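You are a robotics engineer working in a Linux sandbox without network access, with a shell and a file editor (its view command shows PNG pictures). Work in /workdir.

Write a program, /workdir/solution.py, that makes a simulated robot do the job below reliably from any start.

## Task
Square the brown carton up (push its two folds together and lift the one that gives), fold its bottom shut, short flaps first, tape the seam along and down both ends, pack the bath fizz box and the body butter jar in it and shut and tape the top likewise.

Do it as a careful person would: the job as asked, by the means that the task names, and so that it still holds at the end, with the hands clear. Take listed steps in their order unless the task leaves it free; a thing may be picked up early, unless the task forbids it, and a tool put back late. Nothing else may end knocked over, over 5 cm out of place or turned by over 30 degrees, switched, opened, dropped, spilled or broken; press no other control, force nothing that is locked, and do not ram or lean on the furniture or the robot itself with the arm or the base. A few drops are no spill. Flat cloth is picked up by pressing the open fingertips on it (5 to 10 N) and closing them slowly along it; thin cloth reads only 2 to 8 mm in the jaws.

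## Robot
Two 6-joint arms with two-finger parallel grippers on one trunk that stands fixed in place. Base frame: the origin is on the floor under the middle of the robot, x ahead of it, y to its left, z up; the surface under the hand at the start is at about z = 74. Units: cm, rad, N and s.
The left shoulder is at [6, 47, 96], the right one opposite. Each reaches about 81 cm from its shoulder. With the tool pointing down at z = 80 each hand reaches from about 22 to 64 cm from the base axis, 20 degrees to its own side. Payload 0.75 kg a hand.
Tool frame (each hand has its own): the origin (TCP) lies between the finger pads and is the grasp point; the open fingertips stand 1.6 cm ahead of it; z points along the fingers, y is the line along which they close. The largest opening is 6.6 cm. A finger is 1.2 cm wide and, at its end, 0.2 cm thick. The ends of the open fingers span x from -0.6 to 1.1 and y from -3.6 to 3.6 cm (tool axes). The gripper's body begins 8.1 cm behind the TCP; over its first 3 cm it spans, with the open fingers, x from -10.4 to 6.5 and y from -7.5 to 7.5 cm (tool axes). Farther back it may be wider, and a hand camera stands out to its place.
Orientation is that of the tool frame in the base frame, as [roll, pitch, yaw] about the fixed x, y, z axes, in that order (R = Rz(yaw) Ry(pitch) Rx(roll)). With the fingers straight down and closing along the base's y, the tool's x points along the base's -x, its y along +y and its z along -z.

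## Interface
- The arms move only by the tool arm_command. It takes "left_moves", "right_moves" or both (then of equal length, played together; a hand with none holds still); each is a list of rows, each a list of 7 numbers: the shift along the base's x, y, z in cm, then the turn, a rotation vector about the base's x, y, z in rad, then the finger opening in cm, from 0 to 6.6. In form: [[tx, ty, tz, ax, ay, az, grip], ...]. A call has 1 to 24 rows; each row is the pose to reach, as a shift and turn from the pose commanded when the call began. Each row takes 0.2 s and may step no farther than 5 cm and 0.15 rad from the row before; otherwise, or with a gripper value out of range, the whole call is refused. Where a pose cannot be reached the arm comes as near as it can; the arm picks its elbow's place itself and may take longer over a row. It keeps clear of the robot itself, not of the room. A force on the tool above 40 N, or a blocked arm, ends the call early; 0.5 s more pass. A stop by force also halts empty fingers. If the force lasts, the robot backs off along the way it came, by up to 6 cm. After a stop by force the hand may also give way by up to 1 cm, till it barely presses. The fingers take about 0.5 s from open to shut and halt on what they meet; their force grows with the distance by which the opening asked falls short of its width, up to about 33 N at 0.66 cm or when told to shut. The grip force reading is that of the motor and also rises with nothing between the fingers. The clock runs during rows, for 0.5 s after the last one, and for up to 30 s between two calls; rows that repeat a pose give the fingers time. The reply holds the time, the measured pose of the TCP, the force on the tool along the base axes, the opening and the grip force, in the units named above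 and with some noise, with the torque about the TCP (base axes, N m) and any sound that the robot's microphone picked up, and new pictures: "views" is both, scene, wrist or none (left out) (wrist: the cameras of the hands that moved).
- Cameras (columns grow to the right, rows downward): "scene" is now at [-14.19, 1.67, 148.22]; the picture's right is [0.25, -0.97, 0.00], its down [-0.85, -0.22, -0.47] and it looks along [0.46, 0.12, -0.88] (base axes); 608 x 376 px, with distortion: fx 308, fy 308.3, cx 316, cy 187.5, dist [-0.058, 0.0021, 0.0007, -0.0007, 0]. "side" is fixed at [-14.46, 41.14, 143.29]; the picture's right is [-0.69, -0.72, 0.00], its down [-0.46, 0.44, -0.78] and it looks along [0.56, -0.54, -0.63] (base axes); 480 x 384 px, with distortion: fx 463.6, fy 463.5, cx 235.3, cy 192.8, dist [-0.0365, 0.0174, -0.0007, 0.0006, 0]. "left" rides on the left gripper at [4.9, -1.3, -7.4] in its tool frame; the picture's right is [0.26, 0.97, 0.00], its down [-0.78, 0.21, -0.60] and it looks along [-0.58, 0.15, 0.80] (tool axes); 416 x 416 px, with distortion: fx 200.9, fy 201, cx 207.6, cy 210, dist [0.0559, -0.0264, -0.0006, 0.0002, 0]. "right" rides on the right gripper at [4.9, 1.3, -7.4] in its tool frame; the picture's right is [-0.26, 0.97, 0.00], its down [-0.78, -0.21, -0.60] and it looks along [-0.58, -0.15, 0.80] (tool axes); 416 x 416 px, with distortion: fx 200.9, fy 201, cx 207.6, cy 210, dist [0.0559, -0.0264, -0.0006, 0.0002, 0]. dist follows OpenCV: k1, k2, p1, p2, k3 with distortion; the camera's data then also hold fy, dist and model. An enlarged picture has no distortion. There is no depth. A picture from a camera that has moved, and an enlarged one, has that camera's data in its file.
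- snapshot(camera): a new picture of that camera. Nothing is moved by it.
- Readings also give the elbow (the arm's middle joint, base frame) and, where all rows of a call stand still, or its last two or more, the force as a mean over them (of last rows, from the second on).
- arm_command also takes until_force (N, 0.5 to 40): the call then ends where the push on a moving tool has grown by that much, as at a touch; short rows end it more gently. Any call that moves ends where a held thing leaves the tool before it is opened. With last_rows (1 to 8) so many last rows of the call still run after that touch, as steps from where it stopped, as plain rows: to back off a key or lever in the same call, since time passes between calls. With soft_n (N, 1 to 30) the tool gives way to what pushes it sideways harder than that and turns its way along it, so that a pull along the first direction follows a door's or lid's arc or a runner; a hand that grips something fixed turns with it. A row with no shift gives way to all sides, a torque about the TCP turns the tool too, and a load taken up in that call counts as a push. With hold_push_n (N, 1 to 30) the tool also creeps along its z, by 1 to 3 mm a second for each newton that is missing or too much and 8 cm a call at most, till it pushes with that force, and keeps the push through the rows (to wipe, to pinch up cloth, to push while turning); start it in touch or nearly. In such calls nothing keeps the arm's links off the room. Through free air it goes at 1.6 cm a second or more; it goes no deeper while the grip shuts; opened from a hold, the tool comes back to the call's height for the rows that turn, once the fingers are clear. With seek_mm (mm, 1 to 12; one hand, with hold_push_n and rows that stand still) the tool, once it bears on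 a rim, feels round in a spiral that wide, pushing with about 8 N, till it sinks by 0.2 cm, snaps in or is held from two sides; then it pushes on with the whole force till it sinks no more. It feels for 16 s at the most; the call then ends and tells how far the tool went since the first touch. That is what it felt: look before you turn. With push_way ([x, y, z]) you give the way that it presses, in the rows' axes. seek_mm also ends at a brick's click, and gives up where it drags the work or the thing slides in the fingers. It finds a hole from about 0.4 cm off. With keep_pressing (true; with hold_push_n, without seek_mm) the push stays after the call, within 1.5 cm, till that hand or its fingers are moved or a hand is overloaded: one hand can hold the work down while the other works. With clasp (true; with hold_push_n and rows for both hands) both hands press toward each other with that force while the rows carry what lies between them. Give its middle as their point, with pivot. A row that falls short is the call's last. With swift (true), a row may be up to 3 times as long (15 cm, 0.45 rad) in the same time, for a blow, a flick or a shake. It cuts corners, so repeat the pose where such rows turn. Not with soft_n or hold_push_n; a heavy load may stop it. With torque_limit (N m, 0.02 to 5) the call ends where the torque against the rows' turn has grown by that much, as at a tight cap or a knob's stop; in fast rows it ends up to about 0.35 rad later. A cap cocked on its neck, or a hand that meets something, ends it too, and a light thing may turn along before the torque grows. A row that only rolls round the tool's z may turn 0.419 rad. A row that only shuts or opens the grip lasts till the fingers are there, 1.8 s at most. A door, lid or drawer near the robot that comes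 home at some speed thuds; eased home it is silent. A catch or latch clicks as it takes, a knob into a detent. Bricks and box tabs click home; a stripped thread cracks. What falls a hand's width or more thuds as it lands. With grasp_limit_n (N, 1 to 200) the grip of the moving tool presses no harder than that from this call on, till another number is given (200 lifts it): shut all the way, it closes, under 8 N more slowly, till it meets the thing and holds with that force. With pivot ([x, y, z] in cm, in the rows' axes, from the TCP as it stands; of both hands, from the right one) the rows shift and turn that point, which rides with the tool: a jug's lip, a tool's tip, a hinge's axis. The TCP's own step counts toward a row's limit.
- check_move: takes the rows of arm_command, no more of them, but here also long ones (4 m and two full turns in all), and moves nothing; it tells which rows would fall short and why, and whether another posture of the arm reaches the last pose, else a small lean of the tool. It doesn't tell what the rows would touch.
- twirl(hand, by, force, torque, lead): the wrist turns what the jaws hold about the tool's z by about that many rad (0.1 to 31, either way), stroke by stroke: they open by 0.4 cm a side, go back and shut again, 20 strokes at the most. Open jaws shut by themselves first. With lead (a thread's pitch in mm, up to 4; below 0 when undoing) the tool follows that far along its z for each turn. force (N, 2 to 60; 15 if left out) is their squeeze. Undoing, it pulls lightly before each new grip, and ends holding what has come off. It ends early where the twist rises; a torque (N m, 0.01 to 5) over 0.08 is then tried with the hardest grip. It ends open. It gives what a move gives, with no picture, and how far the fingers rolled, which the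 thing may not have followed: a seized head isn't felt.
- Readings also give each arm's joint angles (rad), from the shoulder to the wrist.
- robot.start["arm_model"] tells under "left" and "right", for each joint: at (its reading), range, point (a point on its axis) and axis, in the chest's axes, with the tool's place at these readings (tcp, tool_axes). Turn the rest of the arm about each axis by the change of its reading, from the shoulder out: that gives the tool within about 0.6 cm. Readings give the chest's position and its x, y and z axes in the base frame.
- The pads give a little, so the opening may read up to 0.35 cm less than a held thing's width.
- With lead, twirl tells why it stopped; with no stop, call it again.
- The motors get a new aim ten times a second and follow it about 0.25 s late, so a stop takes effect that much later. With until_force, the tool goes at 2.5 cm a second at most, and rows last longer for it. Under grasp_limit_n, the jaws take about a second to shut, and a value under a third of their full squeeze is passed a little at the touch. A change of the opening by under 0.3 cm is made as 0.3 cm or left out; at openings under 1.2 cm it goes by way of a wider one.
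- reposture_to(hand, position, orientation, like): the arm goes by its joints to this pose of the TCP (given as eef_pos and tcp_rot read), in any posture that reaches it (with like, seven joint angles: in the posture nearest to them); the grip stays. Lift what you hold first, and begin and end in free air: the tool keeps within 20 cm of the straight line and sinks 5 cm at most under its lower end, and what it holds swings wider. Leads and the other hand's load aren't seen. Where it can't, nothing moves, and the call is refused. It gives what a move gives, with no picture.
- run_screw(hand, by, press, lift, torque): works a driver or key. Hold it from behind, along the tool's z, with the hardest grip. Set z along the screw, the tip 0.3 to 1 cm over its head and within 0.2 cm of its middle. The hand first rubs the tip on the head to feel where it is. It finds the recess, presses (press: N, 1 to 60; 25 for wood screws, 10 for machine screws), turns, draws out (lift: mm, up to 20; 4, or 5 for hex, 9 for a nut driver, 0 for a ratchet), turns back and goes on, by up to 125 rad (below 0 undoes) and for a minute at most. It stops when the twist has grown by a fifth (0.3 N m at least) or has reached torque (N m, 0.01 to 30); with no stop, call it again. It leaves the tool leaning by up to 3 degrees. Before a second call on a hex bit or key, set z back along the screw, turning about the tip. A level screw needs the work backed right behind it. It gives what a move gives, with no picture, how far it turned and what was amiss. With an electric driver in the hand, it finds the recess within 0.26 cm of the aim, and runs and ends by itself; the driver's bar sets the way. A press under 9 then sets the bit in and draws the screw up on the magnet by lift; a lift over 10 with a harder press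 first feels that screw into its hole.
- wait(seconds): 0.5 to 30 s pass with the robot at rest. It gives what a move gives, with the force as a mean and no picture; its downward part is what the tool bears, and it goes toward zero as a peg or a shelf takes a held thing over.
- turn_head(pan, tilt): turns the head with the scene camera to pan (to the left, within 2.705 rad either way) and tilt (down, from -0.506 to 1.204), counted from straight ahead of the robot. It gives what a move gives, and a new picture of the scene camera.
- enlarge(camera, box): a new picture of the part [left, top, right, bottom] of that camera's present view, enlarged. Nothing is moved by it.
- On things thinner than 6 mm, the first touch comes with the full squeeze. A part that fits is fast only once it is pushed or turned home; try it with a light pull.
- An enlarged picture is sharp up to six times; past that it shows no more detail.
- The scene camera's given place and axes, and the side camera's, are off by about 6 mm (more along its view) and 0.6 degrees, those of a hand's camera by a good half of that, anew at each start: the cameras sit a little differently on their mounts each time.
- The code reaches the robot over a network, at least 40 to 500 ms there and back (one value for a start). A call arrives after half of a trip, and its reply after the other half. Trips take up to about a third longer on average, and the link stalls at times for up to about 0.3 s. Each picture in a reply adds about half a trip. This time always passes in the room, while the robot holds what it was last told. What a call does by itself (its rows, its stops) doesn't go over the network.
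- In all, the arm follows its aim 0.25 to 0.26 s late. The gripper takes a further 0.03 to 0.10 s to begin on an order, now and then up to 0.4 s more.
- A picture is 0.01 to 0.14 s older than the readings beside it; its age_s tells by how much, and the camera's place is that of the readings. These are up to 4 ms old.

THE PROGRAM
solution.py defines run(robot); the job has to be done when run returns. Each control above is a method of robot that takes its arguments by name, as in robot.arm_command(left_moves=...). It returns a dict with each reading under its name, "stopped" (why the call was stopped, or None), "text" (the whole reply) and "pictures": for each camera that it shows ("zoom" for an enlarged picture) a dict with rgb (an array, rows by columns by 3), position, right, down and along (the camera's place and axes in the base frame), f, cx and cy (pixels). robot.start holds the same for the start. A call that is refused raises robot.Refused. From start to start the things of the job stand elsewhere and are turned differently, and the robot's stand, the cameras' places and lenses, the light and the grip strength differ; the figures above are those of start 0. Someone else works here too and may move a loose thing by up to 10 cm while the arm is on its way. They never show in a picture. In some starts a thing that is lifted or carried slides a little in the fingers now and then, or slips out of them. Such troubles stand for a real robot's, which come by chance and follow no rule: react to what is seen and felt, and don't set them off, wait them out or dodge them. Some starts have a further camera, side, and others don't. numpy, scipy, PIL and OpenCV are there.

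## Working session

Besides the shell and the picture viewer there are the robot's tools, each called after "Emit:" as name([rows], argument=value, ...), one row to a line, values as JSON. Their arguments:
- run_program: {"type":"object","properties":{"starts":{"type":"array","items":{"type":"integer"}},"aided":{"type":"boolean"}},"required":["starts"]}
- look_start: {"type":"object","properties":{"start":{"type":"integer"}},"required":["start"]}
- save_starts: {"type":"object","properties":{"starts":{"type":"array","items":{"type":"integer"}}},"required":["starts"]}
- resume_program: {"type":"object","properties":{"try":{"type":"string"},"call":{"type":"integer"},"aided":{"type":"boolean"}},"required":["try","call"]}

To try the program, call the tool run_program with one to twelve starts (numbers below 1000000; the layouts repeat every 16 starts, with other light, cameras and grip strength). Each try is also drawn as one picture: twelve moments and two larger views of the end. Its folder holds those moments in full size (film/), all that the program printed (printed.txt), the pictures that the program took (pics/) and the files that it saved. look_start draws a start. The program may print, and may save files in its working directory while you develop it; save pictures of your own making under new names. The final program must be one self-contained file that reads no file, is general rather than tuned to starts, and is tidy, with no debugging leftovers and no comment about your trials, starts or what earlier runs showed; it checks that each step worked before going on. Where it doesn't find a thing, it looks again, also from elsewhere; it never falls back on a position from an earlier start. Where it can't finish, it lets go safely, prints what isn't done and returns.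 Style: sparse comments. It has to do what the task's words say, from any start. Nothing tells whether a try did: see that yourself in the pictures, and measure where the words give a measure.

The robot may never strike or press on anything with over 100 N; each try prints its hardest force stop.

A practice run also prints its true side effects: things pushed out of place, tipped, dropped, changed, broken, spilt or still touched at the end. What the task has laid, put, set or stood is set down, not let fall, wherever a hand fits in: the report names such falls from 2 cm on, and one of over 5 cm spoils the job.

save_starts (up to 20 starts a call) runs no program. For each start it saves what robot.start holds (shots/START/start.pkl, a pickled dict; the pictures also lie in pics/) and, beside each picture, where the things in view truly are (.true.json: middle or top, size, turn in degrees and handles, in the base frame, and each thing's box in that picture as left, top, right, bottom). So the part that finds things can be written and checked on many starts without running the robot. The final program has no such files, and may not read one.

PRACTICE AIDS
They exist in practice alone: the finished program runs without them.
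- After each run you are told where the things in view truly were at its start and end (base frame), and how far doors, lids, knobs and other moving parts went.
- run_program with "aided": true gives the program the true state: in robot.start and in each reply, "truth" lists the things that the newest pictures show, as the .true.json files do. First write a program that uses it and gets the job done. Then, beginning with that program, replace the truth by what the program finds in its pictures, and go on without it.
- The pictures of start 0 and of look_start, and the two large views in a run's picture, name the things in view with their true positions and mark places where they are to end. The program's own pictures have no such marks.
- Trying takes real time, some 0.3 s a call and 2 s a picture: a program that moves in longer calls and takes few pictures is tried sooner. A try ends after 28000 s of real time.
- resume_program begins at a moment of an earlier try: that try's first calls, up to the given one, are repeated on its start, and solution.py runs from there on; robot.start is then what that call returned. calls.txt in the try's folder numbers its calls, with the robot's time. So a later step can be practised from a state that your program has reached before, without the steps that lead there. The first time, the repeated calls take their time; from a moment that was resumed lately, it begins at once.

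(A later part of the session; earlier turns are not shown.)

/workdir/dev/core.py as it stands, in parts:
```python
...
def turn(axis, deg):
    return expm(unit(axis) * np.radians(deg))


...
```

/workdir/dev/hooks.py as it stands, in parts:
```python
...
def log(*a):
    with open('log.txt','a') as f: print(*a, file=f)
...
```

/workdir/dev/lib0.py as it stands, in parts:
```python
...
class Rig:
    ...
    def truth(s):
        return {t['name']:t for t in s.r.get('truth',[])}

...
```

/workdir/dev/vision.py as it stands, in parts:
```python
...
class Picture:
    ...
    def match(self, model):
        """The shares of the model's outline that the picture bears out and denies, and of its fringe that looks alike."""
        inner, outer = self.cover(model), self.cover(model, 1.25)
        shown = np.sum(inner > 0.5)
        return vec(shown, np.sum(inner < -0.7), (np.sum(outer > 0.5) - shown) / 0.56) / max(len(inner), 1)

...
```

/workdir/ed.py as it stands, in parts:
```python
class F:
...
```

```bash
cd /workdir && cat dev/hooks.py; cat res.py; ls runs | tail -30; ls runs/076_start18
```

```text
import json, pickle, os, sys, re, traceback
np.set_printoptions(precision=2, suppress=True, linewidth=160)
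MOCK='mock' in os.getcwd()
def log(*a):
    with open('log.txt','a') as f: print(*a, file=f)
def truth(g): return {t['name']:t for t in g.read.get('truth') or []}
def fmt(v,d=1): return ','.join(f'{x:.{d}f}' for x in v)
WALLS=('front','right','back','left')
def parts_model(c,R,th,fl):
    d=vec(np.cos(th),0,np.sin(th)); n=vec(-np.sin(th),0,np.cos(th)); out={}
    for w,mid,inw,h in(('front',-7.525*d,Z,4.3),('back',7.525*d,-Z,4.3),('right',10.5*X,n,3.9),('left',-10.5*X,-n,3.9)):
        m=mid-0.175*inw
        out['brown carton'+('' if w=='front' else f' {w} wall'),'centre']=m
        for e,s in(('top',1),('bottom',-1)):
            f=np.radians(fl.get((w,e),0)); p=m+s*h*Y
            out[f'brown carton {w} {e} flap','pivot']=p; out[f'brown carton {w} {e} flap','centre']=p+3.8*(s*Y*np.cos(f)+inw*np.sin(f))
    return {k:c+R@v for k,v in out.items()}
class CT: pass
def carton_truth(T):
    fl={(w,e):T[f'brown carton {w} {e} flap']['now'] for w in WALLS for e in('top','bottom') if f'brown carton {w} {e} flap' in T}
    ths=[T[f'brown carton {w} wall']['now'] if w!='back' else 180-T['brown carton back wall']['now'] for w in WALLS[1:] if f'brown carton {w} wall' in T]
    best=None
    for th in ([np.mean(ths)] if ths else range(0,136,1)):
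        M=parts_model(np.zeros(3),np.eye(3),np.radians(th),fl); K=[k for k in M if k[0] in T and k[1] in T[k[0]]]
        if len(K)<3: return None
        A=np.array([M[k] for k in K]); B=np.array([T[k[0]][k[1]] for k in K]); a,b=A.mean(0),B.mean(0)
        r,e=Rot.align_vectors(B-b,A-a)
        if best is None or e<best[0]: best=(e,th,r.as_matrix(),b-r.as_matrix()@a)
    t=CT(); t.err,t.th,t.R,t.c=best; t.fl=fl; return t
def true_carton(T):
    t=carton_truth(T)
    if t is None: return None
    top=t.R[:,1]; mid=vec(t.c[0],t.c[1],TABLE)
    if abs(top[2])<0.7: return Carton(mid,bearing(top),LYING,90-t.th)
    U=t.R[:,0]*np.sign(t.R[0,0]); V=np.cross(Z,U); e='top' if top[2]>0 else 'bottom'
    short=t.R@vec(np.cos(np.radians(t.th)),0,np.sin(np.radians(t.th))); s=np.sign(short@V)
    order=(('back','front') if s>0 else ('front','back'))+(('right','left') if t.R[0,0]>0 else ('left','right'))
    return Carton(mid,bearing(U),TOP_UP if top[2]>0 else BOTTOM_UP,wrap(bearing(short*s)-bearing(V)),tuple(t.fl.get((w,e),np.nan) for w in order))
def gun_truth(T,R0):
    from scipy.optimize import least_squares
    t=T.get('red tape gun')
    if not t: return None
    c,o=vec(*t['centre']),vec(*t['handles'][0])
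    def res(w):
        R=expm(w)@R0; dy=(np.arctan2(R[1,0],R[0,0])-np.radians(t['yaw'])+np.pi)%(2*np.pi)-np.pi
        return np.r_[(R@vec(9.34,1.70,0)-(c-o))/0.05, dy*np.hypot(*R[:2,0])/0.006, (np.arccos(np.clip(R[2,2],-1,1))-np.radians(t['tilt']))/0.006, w/0.2]
    R=expm(least_squares(res,np.zeros(3)).x)@R0
    return (o+c-R@vec(9.34,1.70,0))/2, R
JOB=[None]
def caller():
    f=sys._getframe(2); names=[]
    while f:
        if f.f_code.co_name not in('move','path','both','fly','go','shift','run','swing','<lambda>','park','logged','look','gauge','view','carry','place','rolls','on_wall','on_top','look_flat','look_for','look_for_gun','stance') and f.f_locals.get('self') is not None and not names:
            if isinstance(f.f_locals['self'],Job): return f'{f.f_code.co_name}:{f.f_lineno-__import__('inspect').unwrap(getattr(Job,f.f_code.co_name,f)).__code__.co_firstlineno if hasattr(Job,f.f_code.co_name) else 0}'
        f=f.f_back
    return '?'
def cstate(g,tag='',hands=HANDS):
    T=truth(g); t=carton_truth(T); out=f"{tag} t={g.read['clock']:.0f} "; job=JOB[0]; c=None
    if t:
        c=true_carton(T); out+=f"c={fmt(t.c)} y{c.yaw:.0f} th={t.th:.0f} "
        tilt=np.degrees(np.arcsin(np.clip(t.R[2,1],-1,1)))
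        if c.roll==LYING: out+=f"e1z={t.R[2,0]:.2f} "
        else: out+='F['+' '.join('-' if np.isnan(f) else f'{f:.0f}' for f in c.flaps)+'] '
        if 1.5<abs(tilt)<88.5: out+=f'pitch={tilt:.0f} '
    for h in hands:
        p=g.tip(h)
        if c and c.roll!=LYING: p=(p-c.at(0,0,0))@np.column_stack([c.U,c.V,Z])
        out+=f"| {h[0]} {fmt(p)} e={fmt(g.lag(h))} F={fmt(g.force(h),0)} "
        if g.arm[h].grip==0 and g.opening(h)>0.15: out+=f'o={g.opening(h):.1f}/{g.read[h+"_gripper_force"]:.0f} '
    if job and g.arm['right'].load and g.opening('right')>1 and g.arm['right'].grip==0:
        m=gun_truth(T,g.rot('right')@job.held[1])
        if m and c:
            F=np.column_stack([c.U,c.V,Z]); est=g.pos('right')+g.rot('right')@(job.held[0]+job.held[1]@ROLLER); r=m[0]+m[1]@ROLLER
            out+=f"| roller {fmt((r-c.at(0,0,0))@F)} d={fmt((r-est)@F)} lean={np.degrees(np.arctan2(m[1][:,0]@c.U,-m[1][2,0])):.0f} T={vec(*g.read['right_ft_torque'])@c.V:.2f} f={fmt(g.force('right')@F,0)} "
    if 'pack' in tag:
        for n in('bath fizz box','body butter jar'):
            if n in T and c: out+=f"| {n[-3:]} {fmt((vec(*T[n]['centre'])-c.at(0,0,0))@np.column_stack([c.U,c.V,Z]))} t{T[n]['tilt']} "
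    log(out+(' STOP '+g.read['stopped'][11:90] if g.read['stopped'] else '')+''.join(' SHORT '+str(v)[:110] for k,v in g.read.items() if 'out of reach' in k)+''.join(f' {k}={v}' for k,v in g.read.items() if k=='heard'))
    with open('truth.jsonl','a') as fo: fo.write(json.dumps({'tag':tag,'t':g.read['clock'],'truth':g.read.get('truth'),'aim':{h:[g.arm[h].p.tolist(),g.arm[h].R.tolist()] for h in HANDS},'sent':{h:[v.tolist() for v in g.arm[h].sent] for h in HANDS},'r':{k:v for k,v in g.read.items() if k not in('pictures','truth','arm_model','text')}})+'\n')
_move=Rig.move
def logged(self,paths,*a,**k):
    ok=_move(self,paths,*a,**k); cstate(self,caller(),tuple(paths)); return ok
Rig.move=logged
_within=Arm.within
def within(self,p,R,grip):
    r=_within(self,p,R,grip); d=np.linalg.norm(r[0]-p)
    if d>0.1: log(f'CLAMP {caller()} {d:.1f} {fmt(p,0)}')
    return r
Arm.within=within
def plain(o):
    if isinstance(o,dict) and set(o)<={'box','jar'}: return {k:plain(v) for k,v in o.items()}
    if isinstance(o,(Carton,Flat,Good)): return ('@'+type(o).__name__,dict(o.__dict__))
    return o
def unplain(o):
    if isinstance(o,dict) and set(o)<={'box','jar'}: return {k:unplain(v) for k,v in o.items()}
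    if isinstance(o,tuple) and len(o)==2 and isinstance(o[0],str) and o[0][:1]=='@': return globals()[o[0][1:]](**o[1])
    return o
def record(g,kind,cam,**more):
    n=len([f for f in os.listdir('.') if f.startswith('look_')])
    cv2.imwrite(f'img_{n:03d}.png',cam['rgb'][...,::-1],[cv2.IMWRITE_PNG_COMPRESSION,1])
    pickle.dump({'kind':kind,'tag':caller(),'cam':{k:v for k,v in cam.items() if k!='rgb'},'truth':truth(g),'read':{k:v for k,v in g.read.items() if k not in('pictures','truth','arm_model','text')},**{k:plain(v) for k,v in more.items()}},open(f'look_{n:03d}.pkl','wb'))
def save_ck(job,name):
    g=job.rig; g.take(g.robot.wait(seconds=0.5))
    pickle.dump({'arm':{h:dict(g.arm[h].__dict__) for h in HANDS},'cams':g.cams,'read':g.read,'job':{k:plain(v) for k,v in job.__dict__.items() if k not in('rig','eyes')},'eyes':{k:plain(v) for k,v in job.eyes.__dict__.items() if k not in('rig','last')}},open(f'ck_{name}.pkl','wb'))
    log(f"CK {name} {g.read['clock']}")
def load_ck(robot,path):
    d=pickle.load(open(path,'rb')); g=Rig.__new__(Rig); g.robot=robot; g.read=robot.start if 'left_eef_pos' in robot.start and not MOCK else d['read']; g.cams=d['cams']; g.arm={}; g.heard=''
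    for h in HANDS:
        g.arm[h]=Arm.__new__(Arm); g.arm[h].__dict__.update(d['arm'][h])
        if isinstance(g.arm[h].load,np.ndarray): g.arm[h].load=None
        if MOCK: robot.q[h]=g.arm[h].q; robot.cmd[h]=g.arm[h].sent
    job=Job.__new__(Job); job.rig=g; job.eyes=Eyes(g); job.__dict__.update({k:unplain(v) for k,v in d['job'].items()}); job.eyes.__dict__.update({k:unplain(v) for k,v in d['eyes'].items()})
    return job
def watch(name,err):
    f=getattr(Eyes,name)
    def g(self,*a,**k):
        self.rig.note=(name,a); r=f(self,*a,**k)
        try: e=err(self.rig,truth(self.rig),r,*a) if r is not None and truth(self.rig) else ''
        except Exception as x: e='?'
        log(f'SEE {name} {caller()} {"NONE" if r is None else r if isinstance(r,(bool,np.bool_)) else fmt(np.r_[r.mid[:2],r.yaw,r.skew,r.flaps],0) if isinstance(r,Carton) else ""} err {e} m={fmt(LASTM[0],2)}'); return r
    setattr(Eyes,name,g)
LASTM=[()]
if not MOCK:
    _match=Picture.match
    def match(self,m): LASTM[0]=_match(self,m); return LASTM[0]
    Picture.match=match
    _shot=Eyes.shot
    def shot(self,reply,name):
        cam=_shot(self,reply,name); n=getattr(self.rig,'note',('?',())); record(self.rig,n[0],cam,name=name,args=[plain(a) for a in n[1]],head={k:v for k,v in (self.head or {}).items() if k!='rgb'},error=self.error,table=self.table); return cam
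    Eyes.shot=shot
    def e_carton(g,T,r,*a):
        t=true_carton(T); return fmt(np.r_[(r.mid-t.mid)[:2],r.yaw-t.yaw,abs(r.skew)-abs(t.skew)])+' F'+fmt(np.subtract(r.flaps,t.flaps),0)+('' if t.roll==r.roll else ' WRONG ROLL')
    def e_flat(g,T,r,*a): t=carton_truth(T); return fmt(np.r_[(r.mid-t.c)[:2],wrap(r.yaw-bearing(t.R[:,0]))])
    def e_gun(g,T,r,*a): o,R=gun_truth(T,r[1]); return fmt(np.r_[r[0]-o,wrap(bearing(r[1][:,0])-bearing(R[:,0]))])
    def e_held(g,T,r,p,Q):
        o,R=gun_truth(T,Q@r[1]); V=unit(-R[:,2]*(1,1,0)); return fmt((p+Q@(r[0]+r[1]@ROLLER)-o-R@ROLLER)@np.column_stack([np.cross(V,Z),V,Z]))+' grip '+fmt(-r[1].T@r[0]-HELD_AT)+' rot '+fmt(np.degrees(logm(TIPPED.T@r[1])),0)
    def e_good(g,T,r,n,*a): t=T[{'box':'bath fizz box','jar':'body butter jar'}[n]]; return fmt(np.r_[r.top[:2]-t['centre'][:2],r.top[2]-t['foot_top_z'][1]])
    for n,e in(('carton',e_carton),('stance',e_carton),('flat',e_flat),('gun',e_gun),('held_gun',e_held),('good',e_good),('close_up',e_good),('gun_stays',lambda *a:''),('taped',lambda *a:''),('packed',e_good)): watch(n,e)
_retreat=Job.retreat
def retreat(self,*hands):
    e=sys.exc_info()[1]
    if e: log('RETRY',traceback.format_exc()[-500:]); print(f"retry t={self.rig.read['clock']:.0f}",traceback.extract_tb(e.__traceback__)[1].name,str(e)[:70])
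    _retreat(self,*hands)
Job.retreat=retreat
def sabotage(name):
    f=getattr(Job,name)
    def g(self,*a):
        r=f(self,*a); key=f'{name}{self.carton.roll}'
        if key in FORCE: FORCE.remove(key); raise Trouble('forced')
        return r
    g.__wrapped__=f; setattr(Job,name,g)
def run(robot):
    for n in {k.rstrip('0123456789') for k in FORCE}: sabotage(n)
    job=load_ck(robot,CK) if CK else Job(robot); JOB[0]=job
    for i,(_,step,hands) in enumerate(job.steps()):
        if i<=STAGE or i>LAST: continue
        log(f'== {i} {step.__name__}')
        try: job.persist(step,hands)
        except Exception as e:
            log('FAILED',traceback.format_exc()[-900:]); print('FAILED in',i,step.__name__,repr(e)[:150])
            if MOCK: raise
            return
        save_ck(job,str(i))
    print('done')
if MOCK:
    _drag=Job.drag
    def drag(self,flat,goal,angle):
        _drag(self,flat,goal,angle); self.eyes.moved=(goal,flat.yaw+angle)
    Job.drag=drag
    Job.squeeze=lambda self,hands,across,first,last,pinch:(self.both(hands((first+last)/2)),(first+last)/2)[1]
    _lift=Job.lift_fold; Job.lift_fold=lambda self,*a:(_lift(self,*a),self.both({h:tip_at(a[0].mid+SIDE[h]*17.2*Y+(0.3 if h=="left" else 7)*Z,inward(h,0,20),0) for h in HANDS}),True)[2]
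#!/usr/bin/env python3
"""res.py FILES LAST [RUN CK [STAGE]] : builds solution.py, prints the call number to resume from"""
import sys,re,os,glob
src=''.join(open(f'/workdir/dev/{n}.py').read() for n in sys.argv[1].split(','))+f'\nLAST={sys.argv[2]}\n'
if len(sys.argv)>3:
    run=sys.argv[3]; d=f'/workdir/runs/{run}'
    t=float(re.search(rf'CK {sys.argv[4]} (\S+)',open(d+'/log.txt').read()).group(1))
    L=[l.split() for l in open(d+'/calls.txt') if l[0].isdigit()]
    k=min((l for l in L if 'wait' in l),key=lambda l:abs(float(l[1])-t)); print('resume',run,'call',k)
    src+=f"\nCK={d+'/ck_'+sys.argv[4]+'.pkl'!r}\nSTAGE={sys.argv[-1]}\n"
else: src+="\nCK=None\nSTAGE=-1\n"
src+=f"FORCE={os.environ.get('FORCE','').split()!r}\n"
open('/workdir/solution.py','w').write(src)
067_start17
067_start19
067_start25
067_start26
067_start28
068_start16
068_start19
068_start21
068_start22
068_start26
068_start28
069_start18
069_start20
069_start22
069_start23
069_start24
069_start27
069_start29
069_start30
070_start22
071_start24
072_start18
073_start31
074_start31
074_start32
075_start23
075_start31
075_start33
075_start34
076_start18
calls.txt
ck_7.pkl
film
film.png
img_000.png
img_001.png
img_002.png
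img_003.png
img_004.png
img_005.png
img_006.png
img_007.png
img_008.png
img_009.png
img_010.png
img_011.png
img_012.png
img_013.png
img_014.png
img_015.png
img_016.png
img_017.png
img_018.png
img_019.png
log.txt
look_000.pkl
look_001.pkl
look_002.pkl
look_003.pkl
look_004.pkl
look_005.pkl
look_006.pkl
look_007.pkl
look_008.pkl
look_009.pkl
look_010.pkl
look_011.pkl
look_012.pkl
look_013.pkl
look_014.pkl
look_015.pkl
look_016.pkl
look_017.pkl
look_018.pkl
look_019.pkl
pics
printed.txt
solution.py
truth.jsonl
```

```bash
cd /workdir && for d in runs/06[89]_* runs/07*; do echo $d $(grep -c "does not stand top up" $d/printed.txt) $(grep -c "turn_over" $d/printed.txt); done
```

```text
runs/068_start16 0 0
runs/068_start19 0 0
runs/068_start21 2 2
runs/068_start22 4 4
runs/068_start26 0 0
runs/068_start28 0 0
runs/069_start18 0 4
runs/069_start20 0 0
runs/069_start22 0 0
runs/069_start23 0 0
runs/069_start24 0 0
runs/069_start27 0 0
runs/069_start29 0 0
runs/069_start30 0 0
runs/070_start22 0 0
runs/071_start24 0 0
runs/072_start18 1 1
runs/073_start31 0 0
runs/074_start31 0 0
runs/074_start32 0 1
runs/075_start23 0 0
runs/075_start31 0 0
runs/075_start33 0 0
runs/075_start34 0 0
runs/076_start18 1 1
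```

```bash
cd /workdir && cat > dev/tov.py <<'E'
import json,sys,glob,numpy as np
from scipy.spatial.transform import Rotation as Rot
import re
for d in sorted(sum([glob.glob(f'runs/{p}*') for p in sys.argv[1:]],[])):
    try: L=[json.loads(l) for l in open(d+'/truth.jsonl')]; log=open(d+'/log.txt').read()
    except: continue
    m=re.search(r'== \d+ turn_over\n(.*?)(\nCK|\nFAILED|\Z)',log,re.S)
    if not m: continue
    lines=[l for l in m.group(1).split('\n') if re.match(r'(roll_over|squeeze)\S* t=',l)]
    if not lines: continue
    t0=float(re.search(r't=(\d+)',lines[0]).group(1))-1
    R=[r for r in L if r['t']>=t0 and re.match('roll_over|squeeze',r['tag'])][:len(lines)]
    out=[];on=False;n=0
    for l,r in zip(lines,R):
        if 'squeeze' in r['tag']: on=True;n=0
        if not on: continue
        n+=1
        if n>8: on=False; out.append('||'); continue
        M=Rot.from_euler('xyz',r['r']['right_tcp_rot']).as_matrix(); T=np.array(r['r']['right_ft_torque'])@M
        lag=np.degrees(Rot.from_matrix(np.array(r['aim']['right'][1]).T@M).as_rotvec())
        p=re.search(r'pitch=(\S+)',l)
        out.append(f"{'s' if 'sque' in r['tag'] else p.group(1) if p else '.'}:{T[0]:.2f}/{lag[0]:.1f}")
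    print(d[5:],' '.join(out))
E
python3 dev/tov.py 068 069 07
```

```text
068_start16 s:0.23/-0.2 s:0.19/-0.3 s:0.17/-0.3 s:0.12/-0.4 s:0.15/-0.5 s:0.18/-0.5 s:0.20/-0.8 -84:-0.08/-0.9 -60:-0.53/-1.1 -30:-0.56/-0.6 .:-0.46/-0.6 29:0.19/-0.4 59:0.13/0.4 .:0.22/0.4 ||
068_start19 s:0.20/-0.1 s:0.24/-0.1 s:0.25/-0.1 s:0.24/-0.1 s:0.24/-0.1 s:0.26/-0.2 s:0.21/-0.3 s:0.03/-0.4 s:0.08/-0.3 -86:0.06/-0.5 -60:-0.21/-0.5 -30:-0.21/-0.3 .:-0.20/0.0 31:0.26/-0.2 60:0.14/0.2 .:0.17/0.3 ||
068_start21 s:0.17/-0.2 s:0.22/-0.2 s:0.33/-0.4 s:0.58/-0.2 s:0.67/-0.4 -80:0.34/0.2 -58:-0.32/-0.2 -30:-0.44/0.0 .:-0.49/-0.2 85:0.12/-0.1 72:-0.05/-0.1 .:0.06/-0.1 || s:-0.21/0.2 s:-0.20/0.3 s:-0.22/0.2 s:-0.26/0.2 s:-0.32/0.2 s:-0.40/0.3 s:-0.44/0.3 s:-0.53/0.3 s:-0.54/0.3 .:-0.27/-0.1 .:-0.05/0.5 .:-0.15/0.3 .:0.10/0.3 .:-0.08/0.1 .:-0.13/0.1 .:-0.15/0.0 || s:-0.21/0.3 s:-0.23/0.3 s:-0.25/0.5 s:-0.32/0.4 s:-0.32/0.6 s:-0.37/0.5 s:-0.42/0.5 s:-0.51/0.6 s:-0.52/0.6 .:-0.35/-0.1 .:-0.09/0.7 88:-0.17/0.2 88:-0.16/0.5 .:-0.20/0.4 .:-0.16/0.5 .:-0.10/0.2 ||
068_start22 s:0.27/-0.1 s:0.47/-0.2 s:0.65/-0.5 s:0.84/-0.7 -80:0.20/-0.8 -60:-0.42/-1.0 -30:-0.64/-0.7 .:-0.39/-0.2 21:-0.01/0.0 32:0.11/0.5 .:0.24/0.3 || s:-0.23/0.1 s:-0.18/0.1 s:-0.23/0.2 s:-0.23/0.2 s:-0.22/0.4 s:-0.24/0.4 s:-0.16/0.6 s:-0.19/0.7 87:-0.09/0.6 85:0.04/0.7 85:-0.05/0.3 84:-0.10/0.4 84:-0.06/0.6 84:0.27/0.6 83:0.11/0.6 || s:-0.17/-0.0 s:-0.20/-0.0 s:-0.19/0.2 s:-0.20/0.2 s:-0.21/0.3 s:-0.19/0.5 s:-0.23/0.6 s:-0.19/0.8 86:-0.11/0.7 86:0.19/0.6 87:-0.25/0.5 86:-0.03/0.4 86:-0.08/0.6 85:0.34/0.5 85:0.36/0.3 || s:-0.19/0.3 s:-0.20/0.3 s:-0.19/0.4 s:-0.26/0.4 s:-0.22/0.7 s:-0.22/0.8 s:-0.21/0.9 s:-0.26/0.9 87:-0.09/0.5 86:-0.05/0.8 86:-0.25/0.5 86:-0.10/0.6 86:-0.10/0.6 85:0.20/0.4 84:0.28/0.2 ||
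068_start26 s:0.17/-0.4 s:0.16/-0.4 s:0.22/-0.5 s:0.20/-0.5 s:0.02/-0.6 s:0.18/-0.6 s:0.02/-0.7 s:0.05/-0.8 -87:-0.19/-1.1 -60:-0.50/-1.1 -30:-0.45/-0.8 .:-0.24/-0.4 29:0.25/-0.2 59:0.27/0.4 .:0.45/0.7 ||
068_start28 s:0.14/-0.5 s:0.18/-0.5 s:0.23/-0.4 s:0.29/-0.4 s:0.36/-0.4 s:0.40/-0.6 s:0.47/-0.6 s:0.59/-0.6 -81:0.10/-0.5 -60:-0.35/-1.1 -30:-0.51/-0.8 .:-0.49/-0.3 30:0.12/-0.3 59:-0.03/0.0 .:0.17/0.3 ||
069_start18 s:0.15/-0.1 s:0.08/-0.2 s:-0.01/-0.4 s:-0.14/-0.6 -81:-0.21/-0.7 -88:-0.60/-0.8 -85:-0.68/-0.5 -84:-0.50/0.5 -87:0.06/-0.4 .:0.59/0.1 .:-0.05/0.0 || s:-0.13/0.0 .:-0.11/0.0 .:-0.11/0.0 .:-0.33/0.2 .:0.29/0.0 .:-0.26/-0.2 .:-0.29/0.3 .:-0.06/-0.0 || s:-0.04/0.0 .:-0.08/0.0 .:-0.08/0.0 .:-0.31/0.5 .:-0.31/0.8 .:0.22/-0.3 .:0.22/1.7 .:-0.05/-0.1 || s:-0.10/0.1 .:-0.09/0.0 .:-0.10/0.0 .:-0.28/-0.0 .:0.05/0.7 .:0.25/-0.4 .:0.12/0.0 .:-0.13/0.0
069_start20 s:0.22/-0.4 s:0.21/-0.4 s:0.21/-0.5 s:0.38/-0.4 s:0.50/-0.5 s:0.64/-0.5 s:0.77/-0.5 -88:0.27/0.1 -59:-0.07/-0.5 -29:-0.29/-0.6 .:-0.43/-0.1 30:-0.00/-0.3 65:-0.08/-0.1 .:-0.07/-0.2 ||
069_start22 s:0.29/-0.3 s:0.44/-0.5 s:0.69/-0.6 s:0.78/-0.7 -80:0.16/-1.1 -60:-0.46/-0.9 -31:-0.60/-0.5 .:-0.64/-0.3 15:0.00/-0.1 22:0.12/0.7 50:-0.04/0.4 ||
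069_start27 s:0.20/0.0 s:0.24/0.0 s:0.22/0.0 s:0.32/-0.1 s:0.44/-0.2 s:0.46/-0.2 s:0.55/-0.3 s:0.58/-0.3 -80:0.11/-0.4 -60:-0.37/-0.9 -30:-0.45/-0.9 .:-0.41/-0.8 30:0.01/-0.5 59:0.02/0.1 .:0.20/0.1 ||
069_start29 s:0.20/-0.0 s:0.23/-0.0 s:0.19/0.0 s:0.24/-0.0 s:0.35/0.0 s:0.50/-0.3 s:0.53/-0.3 s:0.69/-0.6 -80:0.24/-0.1 -65:-0.18/-0.3 -38:-0.41/-0.2 -9:-0.46/0.0 24:-0.01/-0.5 67:-0.12/0.0 84:0.00/0.3 ||
069_start30 s:0.20/-0.2 s:0.16/-0.1 s:0.17/-0.2 s:0.21/-0.1 s:0.31/-0.1 s:0.31/-0.1 s:0.51/-0.1 s:0.70/-0.2 s:0.76/-0.2 -80:0.18/-0.1 -60:0.08/-0.6 -31:-0.41/-0.7 -2:-0.44/-0.5 29:0.11/-0.8 59:-0.04/-0.2 .:0.13/0.2 ||
072_start18 s:0.12/-0.7 s:0.03/-1.1 s:0.01/-1.4 s:0.14/-1.4 -82:-0.12/-1.1 -71:-0.69/-1.4 -43:-0.66/-0.7 -11:-0.33/-0.1 3:0.25/0.1 7:0.53/1.3 .:0.31/1.0 || s:0.28/-0.3 s:0.22/-0.3 s:0.09/-0.3 s:0.04/-0.4 s:0.12/-0.4 s:0.06/-0.4 .:0.16/-1.2 14:0.25/-0.8 24:0.45/-0.2 31:0.63/1.1 42:0.61/2.3 78:0.23/0.4 .:0.38/0.4 ||
074_start31 s:0.29/-0.1 s:0.21/-0.1 s:0.29/-0.1 s:0.29/-0.2 s:0.37/-0.3 s:0.42/-0.4 s:0.44/-0.5 s:0.48/-0.7 -84:0.11/-1.0 -60:-0.19/-1.1 -30:-0.43/-0.8 .:0.08/-0.4 30:0.08/-0.1 60:0.07/0.1 88:0.23/0.2 ||
074_start32 s:0.28/-0.0 s:0.26/-0.1 s:0.17/-0.1 s:0.24/-0.3 s:0.25/-0.5 s:0.12/-0.5 s:0.24/-0.7 -85:-0.09/-1.1 -60:-0.55/-0.8 -30:-0.50/-0.9 .:-0.01/-0.8 29:0.17/-0.1 59:0.24/0.4 .:-0.13/0.1
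075_start23 s:0.21/-0.2 s:0.18/-0.2 s:0.19/-0.2 s:0.19/-0.2 s:0.17/-0.3 s:0.17/-0.5 s:0.12/-0.6 s:0.04/-0.9 .:-0.10/-1.1 -60:-0.38/-0.6 -30:-0.19/-0.6 .:-0.07/-0.6 30:0.33/0.1 60:0.22/0.1 .:0.38/0.1 ||
075_start31 s:0.22/-0.2 s:0.24/-0.1 s:0.22/-0.1 s:0.26/-0.2 s:0.37/-0.3 s:0.44/-0.5 s:0.45/-0.6 -84:0.05/-0.7 -60:-0.37/-0.9 -30:-0.36/-0.3 .:0.12/-0.6 30:0.09/-0.2 60:0.07/0.1 .:0.19/0.3 ||
075_start33 s:0.19/-0.3 s:0.03/-0.3 s:0.23/-0.4 s:0.40/-0.3 s:0.45/-0.5 s:0.44/-0.5 -82:-0.01/-0.7 -59:-0.46/-0.9 -30:-0.52/-0.8 .:0.02/-0.8 30:0.14/-0.3 59:0.10/0.1 .:0.01/0.2 ||
075_start34 s:0.27/-0.7 s:0.35/-1.1 s:0.36/-1.2 s:0.42/-1.3 -82:-0.64/-1.5 -60:-0.62/-1.5 -31:-0.07/-0.8 .:-0.01/-0.0 27:0.06/0.5 56:0.06/0.6 80:0.31/0.1 ||
076_start18 s:-0.10/-0.3 s:-0.04/-0.6 s:-0.09/-1.0 s:0.06/-1.1 -81:-0.07/-0.8 -69:-0.58/-1.1 -39:-0.47/-0.5 -10:-0.16/-0.4 2:0.10/0.1 3:0.33/1.0 .:0.17/0.2 || s:0.21/-0.3 s:0.10/-0.2 s:-0.00/-0.3 s:-0.05/-0.3 s:-0.07/-0.5 .:0.12/-1.2 14:0.10/-0.6 22:0.34/-0.4 35:0.25/-0.1 49:0.23/0.5 70:0.39/0.4 .:0.37/0.4 ||
```

```bash
cd /workdir && cat dev/mock.py | head -60; cat dev/stub.py; cat ed.py
```

```text
"""Dry run: python3 dev/mock.py START  (ideal arms, static truth)."""
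import warnings; warnings.simplefilter("ignore")
import sys,os,pickle,json,copy,runpy,numpy as np
sys.path.insert(0,'/workdir/dev'); os.chdir('/workdir')
from core import *
from lay import L
class Mock:
    class Refused(Exception): pass
    def __init__(s,n):
        s.start=pickle.load(open(f'/workdir/shots/{n%16}/start.pkl','rb'))
        T=dict(L[n%16]); T.setdefault('red tape gun',{'name':'red tape gun','centre':[41,-43,76.9],'yaw':10,'tilt':0,'handles':[[32.1,-46.3,76.9]]})
        s.start['truth']=list(T.values()); s.r={k:v for k,v in s.start.items() if k not in('pictures','arm_model')}; s.r['stopped']=None; s.r['heard']='rip'; s.r['text']=''
        s.arm={h:Arm(s.start,h) for h in HANDS}; s.q={h:np.array(s.start[h+'_joint angles'])[s.arm[h].used] for h in HANDS}
        s.cmd={h:s.arm[h].fk(s.q[h])[:2] for h in HANDS}; s.trace=[]; s.calls=0
    def put(s,h,p,R,like=None):
        a=s.arm[h]; q=a.nearest(p,R,s.q[h] if like is None else like)
        if q is None: print('MOCK miss',h,p); q=s.q[h]
        if like is None and np.abs(q-s.q[h]).max()>0.45: print('MOCK jump',h,np.round(p),np.round(q,2),np.round(s.q[h],2))
        s.q[h]=q; s.r[h+'_eef_pos']=list(p); s.r[h+'_tcp_rot']=list(Rot.from_matrix(R).as_euler('xyz')); s.r[h+'_joint angles']=list(np.insert(q,2,0))
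    def reply(s,dt=0.5,pics=()):
        s.r['clock']+=dt; s.calls+=1; r=dict(s.r); r['pictures']={k:s.start['pictures'].get(k,s.start['pictures']['scene']) for k in pics}; return r
    def arm_command(s,left_moves=None,right_moves=None,**o):
        M={h:m for h,m in(('left',left_moves),('right',right_moves)) if m}; n=len(next(iter(M.values())))
        for i in range(n):
            for h,m in M.items():
                p,R=s.cmd[h]; s.put(h,p+m[i][:3],expm(m[i][3:6])@R); s.r[h+'_opening']=max(m[i][6],2.2 if h=='right' else 4.8); s.r[h+'_gripper_force']=20
            s.trace.append((s.calls,dict(s.q),{h:s.r[h+'_opening'] for h in HANDS}))
        for h,m in M.items(): p,R=s.cmd[h]; s.cmd[h]=(p+m[-1][:3],expm(m[-1][3:6])@R)
        return s.reply(0.2*n+0.7)
    def reposture_to(s,hand,position,orientation,like=None):
        R=Rot.from_euler('xyz',orientation).as_matrix(); s.put(hand,np.array(position),R,np.delete(like,2)); s.cmd[hand]=(np.array(position),R); return s.reply(2)
    def snapshot(s,camera): return s.reply(.2,[camera])
    def enlarge(s,camera,box): return s.reply(.2,['zoom'])
    def turn_head(s,pan,tilt): return s.reply(1,['scene'])
    def wait(s,seconds): return s.reply(seconds)
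if __name__=='__main__':
    n=int(sys.argv[1]); m=Mock(n); d=f'/tmp/mock_start{n}'; os.makedirs(d,exist_ok=True); os.chdir(d); os.system('rm -f *')
    try: runpy.run_path('/workdir/solution.py')['run'](m)
    finally:
        print('calls',m.calls,'clock',round(m.r['clock']))
        for h in HANDS:
            Q=np.array([t[1][h] for t in m.trace]); print(h,'qmin',Q.min(0).round(2),'qmax',Q.max(0).round(2))
        for h in HANDS:
            c=sorted({(t[0],round(abs(t[1][h][4]),1)) for t in m.trace if abs(t[1][h][4])<0.27}); c and print(h,'near singular',dict(c[::-1]))
        pickle.dump(m.trace,open('trace.pkl','wb'))


import os
JIT=(lambda v:(vec(v[0],v[1],0),v[2]))([float(x) for x in os.environ.get('JIT','0,0,0').split(',')])
class Eyes:
    def __init__(self,rig): self.rig=rig; self.was=None; self.asked=set()
    def calibrate(self): self.start=truth(self.rig); self.moved=None
    def flat(self,guess=None):
        t=self.start['brown carton']; return Flat(*self.moved) if self.moved else Flat(vec(*t['centre'][:2],TABLE)+7.5*heading(t['yaw']),t['yaw'])
    def carton(self,guess,loose=None):
        new=guess.roll!=self.was; self.was=guess.roll
        if 'make_room' in str([f.name for f in traceback.extract_stack()]) and guess.roll==TOP_UP and guess.mid[0]<36: guess=replace(guess,mid=guess.mid+0.4*X)
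        if guess.flaps[2]==90 and caller().startswith('splay'): guess=replace(guess,flaps=OPEN)
        return replace(guess,skew=0,mid=guess.mid+JIT[0]*new,yaw=guess.yaw+JIT[1]*new)
    def gun(self,guess=None): t=self.start['red tape gun']; return vec(*t['handles'][0]),turn(Z,t['yaw'])
    def gun_stays(self,gun): return True
    def held_gun(self,p,R): return -TIPPED@HELD_AT,TIPPED
    def good(self,name,guess=None):
        t=self.start[{'box':'bath fizz box','jar':'body butter jar'}[name]]; return Good(vec(*t['centre'][:2],t['foot_top_z'][1]),t['yaw'],t['size'][2])
    def close_up(self,name,good): return self.good(name)
    def packed(self,name,c):
        r=name in self.asked; self.asked.add(name)
        return Good(c.at(-3.2,-2.2,-2.6),c.yaw,5) if r else None
    def stance(self,*g):
        self.n=getattr(self,'n',0)+1; c=JOB[0].carton
        return self.carton(replace(c,roll=BOTTOM_UP) if c.roll==TOP_UP else c)
    def taped(self,c): return JOB[0].carton.roll!=TOP_UP or c.roll==TOP_UP
class F:
    def __init__(s,n): s.p=f'/workdir/dev/{n}.py'; s.t=open(s.p).read()
    def __call__(s,a,b):
        assert s.t.count(a)==1,(a,s.t.count(a)); s.t=s.t.replace(a,b); open(s.p,'w').write(s.t)
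```

```bash
cd /workdir && python3 - <<'E'
from ed import F; rep=F('job')
rep("""            A = turn(Z, start.yaw + (end.yaw - start.yaw) * share)
""","""            share = share if soft else min(1.7 * share, 1)
            A = turn(Z, start.yaw + (end.yaw - start.yaw) * share)
""")
E
./res.py core,things,stub,job,hooks 7; for j in 0,0,0 -1.5,2,12 2,2,7 -2,-2,-7 2,-2,7 -2,2,-7; do echo $j; JIT=$j python3 dev/mock.py 0 2>&1 | tail -6; grep CLAMP /tmp/mock_start0/log.txt | grep roll | head -3; done; ./res.py core,things,vision,job,hooks 7 069_start18 8 6
```

```text
0,0,0
done
calls 240 clock 449
left qmin [ 0.44 -0.09  0.88 -2.36 -1.41 -1.36] qmax [1.38 0.85 2.21 0.81 1.6  2.99]
right qmin [-0.39 -0.41  1.09 -2.83 -1.66 -2.79] qmax [2.   0.64 2.65 1.22 1.66 3.  ]
-1.5,2,12
done
calls 241 clock 452
left qmin [ 0.46 -0.09  0.88 -2.36 -1.47 -1.47] qmax [1.38 0.98 2.48 0.81 1.6  2.99]
right qmin [-0.39 -0.41  1.09 -2.83 -1.66 -2.79] qmax [2.   0.64 2.65 1.22 1.66 3.  ]
2,2,7
done
calls 241 clock 453
left qmin [ 0.49 -0.09  0.88 -2.36 -1.45 -1.36] qmax [1.38 0.91 2.32 0.81 1.6  2.99]
right qmin [-0.39 -0.41  1.09 -2.83 -1.66 -2.79] qmax [2.   0.64 2.76 1.22 1.66 3.  ]
-2,-2,-7
done
calls 241 clock 453
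left qmin [ 0.39 -0.09  0.88 -2.36 -1.38 -1.36] qmax [1.38 0.85 2.09 0.81 1.6  2.99]
right qmin [-0.39 -0.41  1.09 -2.83 -1.66 -2.79] qmax [2.   0.64 2.65 1.22 1.66 3.  ]
2,-2,7
done
calls 241 clock 452
left qmin [ 0.42 -0.09  0.88 -2.36 -1.51 -1.36] qmax [1.38 0.85 2.22 0.81 1.6  2.99]
right qmin [-0.39 -0.41  1.09 -2.83 -1.66 -2.79] qmax [2.   0.64 2.71 1.22 1.66 3.  ]
-2,2,-7
done
calls 241 clock 452
left qmin [ 0.47 -0.09  0.88 -2.36 -1.4  -1.36] qmax [1.38 0.85 2.17 0.81 1.6  2.99]
right qmin [-0.39 -0.41  1.09 -2.83 -1.66 -2.79] qmax [2.   0.64 2.65 1.22 1.66 3.  ]
resume 069_start18 call ['281', '479.4', 's', 'wait']
```

Emit:
resume_program(try="069_start18", call=281, aided=true)

```text
start 18: the program ran to its end; ended at 655 s after 118 calls; force stops 0; side effects: none; picture: runs/077_start18/film.png
truly, at the start (base frame, cm): brown carton middle [33.7, -7.3, 74.2], turned -97.0 degrees; bath fizz box middle [45.5, 19.2, 77.4], turned -84.0 degrees; brown carton inside top [30.0, -6.8, 81.8], turned -97.0 degrees; body butter jar middle [36.4, 18.8, 77.6], turned -87.0 degrees; brown carton left wall middle [34.1, -4.3, 74.8], turned to 2.0 degrees (shut 90.0, open 0.0); brown carton back wall middle [31.8, -22.2, 75.1], turned to 178.0 degrees (shut 90.0, open 0.0); brown carton front bottom flap middle [25.6, -6.3, 74.2], turned to 0.0 degrees (shut 90.0, open 0.0); brown carton left bottom flap middle [26.4, -3.3, 74.8], turned to 0.0 degrees (shut 90.0, open 0.0); brown carton front top flap middle [41.8, -8.3, 74.2], turned to 0.0 degrees (shut 90.0, open 0.0); brown carton left top flap middle [41.7, -5.3, 74.8], turned to 0.0 degrees (shut 90.0, open 0.0); brown carton back bottom flap middle [23.8, -21.1, 75.1], turned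 to 0.0 degrees (shut 90.0, open 0.0); brown carton back top flap middle [39.9, -23.2, 75.1], turned to 0.0 degrees (shut 90.0, open 0.0); order board middle [40.7, 19.0, 74.4], turned -87.0 degrees; carton leaflet middle [72.0, -5.1, 87.3], turned -105.0 degrees; red tape gun middle [41.0, -48.0, 76.9], turned 10.0 degrees
truly, at the end (base frame, cm): brown carton middle [35.4, 2.3, 78.5], turned -16.0 degrees; bath fizz box middle [45.5, 19.2, 77.4], turned -84.0 degrees; brown carton inside top [33.3, -5.1, 74.8], turned -16.0 degrees; body butter jar middle [36.2, 18.0, 77.6], turned -88.0 degrees; brown carton back top flap middle [30.6, -12.3, 86.6], turned to 1.0 degrees (shut 90.0, open 0.0); brown carton front top flap middle [35.4, 2.2, 86.6], turned to 0.4 degrees (shut 90.0, open 0.0); brown carton left top flap middle [22.7, -2.2, 86.2], turned to 0.2 degrees (shut 90.0, open 0.0); brown carton right top flap middle [43.2, -7.9, 86.2], turned to 0.6 degrees (shut 90.0, open 0.0); brown carton back wall middle [30.6, -12.4, 78.5], turned to 87.6 degrees (shut 90.0, open 0.0); order board middle [40.7, 19.0, 74.4], turned -87.0 degrees; brown carton left wall middle [22.7, -2.2, 78.5], turned to 92.4 degrees (shut 90.0, open 0.0); red tape gun middle [40.0, -47.9, 76.9], turned 15.0 degrees; brown carton right wall middle [43.3, -8.0, 78.5], turned to 92.4 degrees (shut 90.0, open 0.0); brown carton back bottom flap middle [31.6, -8.7, 74.2], turned to 90.1 degrees (shut 90.0, open 0.0); brown carton front bottom flap middle [34.4, -1.4, 74.2], turned to 90.1 degrees (shut 90.0, open 0.0); brown carton left bottom flap middle [26.3, -3.3, 74.6], turned to 89.8 degrees (shut 90.0, open 0.0)
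truly, parts that move: brown carton left wall turns from 90 (shut) to 0 (open) degrees: 2 at the start, 2 to 92.4 on the way, 92.4 at the end; brown carton back wall turns from 90 (shut) to 0 (open) degrees: 178 at the start, 87.6 to 178 on the way, 87.6 at the end; brown carton front bottom flap turns from 90 (shut) to 0 (open) degrees: 0 at the start, 0 to 90.3 on the way, 90.1 at the end; brown carton left bottom flap turns from 90 (shut) to 0 (open) degrees: 0 at the start, 0 to 90 on the way, 89.8 at the end; brown carton front top flap turns from 90 (shut) to 0 (open) degrees: 0 at the start, -1.1 to 0.4 on the way, 0.4 at the end; brown carton left top flap turns from 90 (shut) to 0 (open) degrees: 0 at the start, 0 to 0.2 on the way, 0.2 at the end; brown carton back bottom flap turns from 90 (shut) to 0 (open) degrees: 0 at the start, 0 to 90.3 on the way, 90.1 at the end; brown carton back top flap turns from 90 (shut) to 0 (open) degrees: 0 at the start, 0 to 7.4 on the way, 1 at the end
retry t=592 turn_over the carton does not stand top up
done
```

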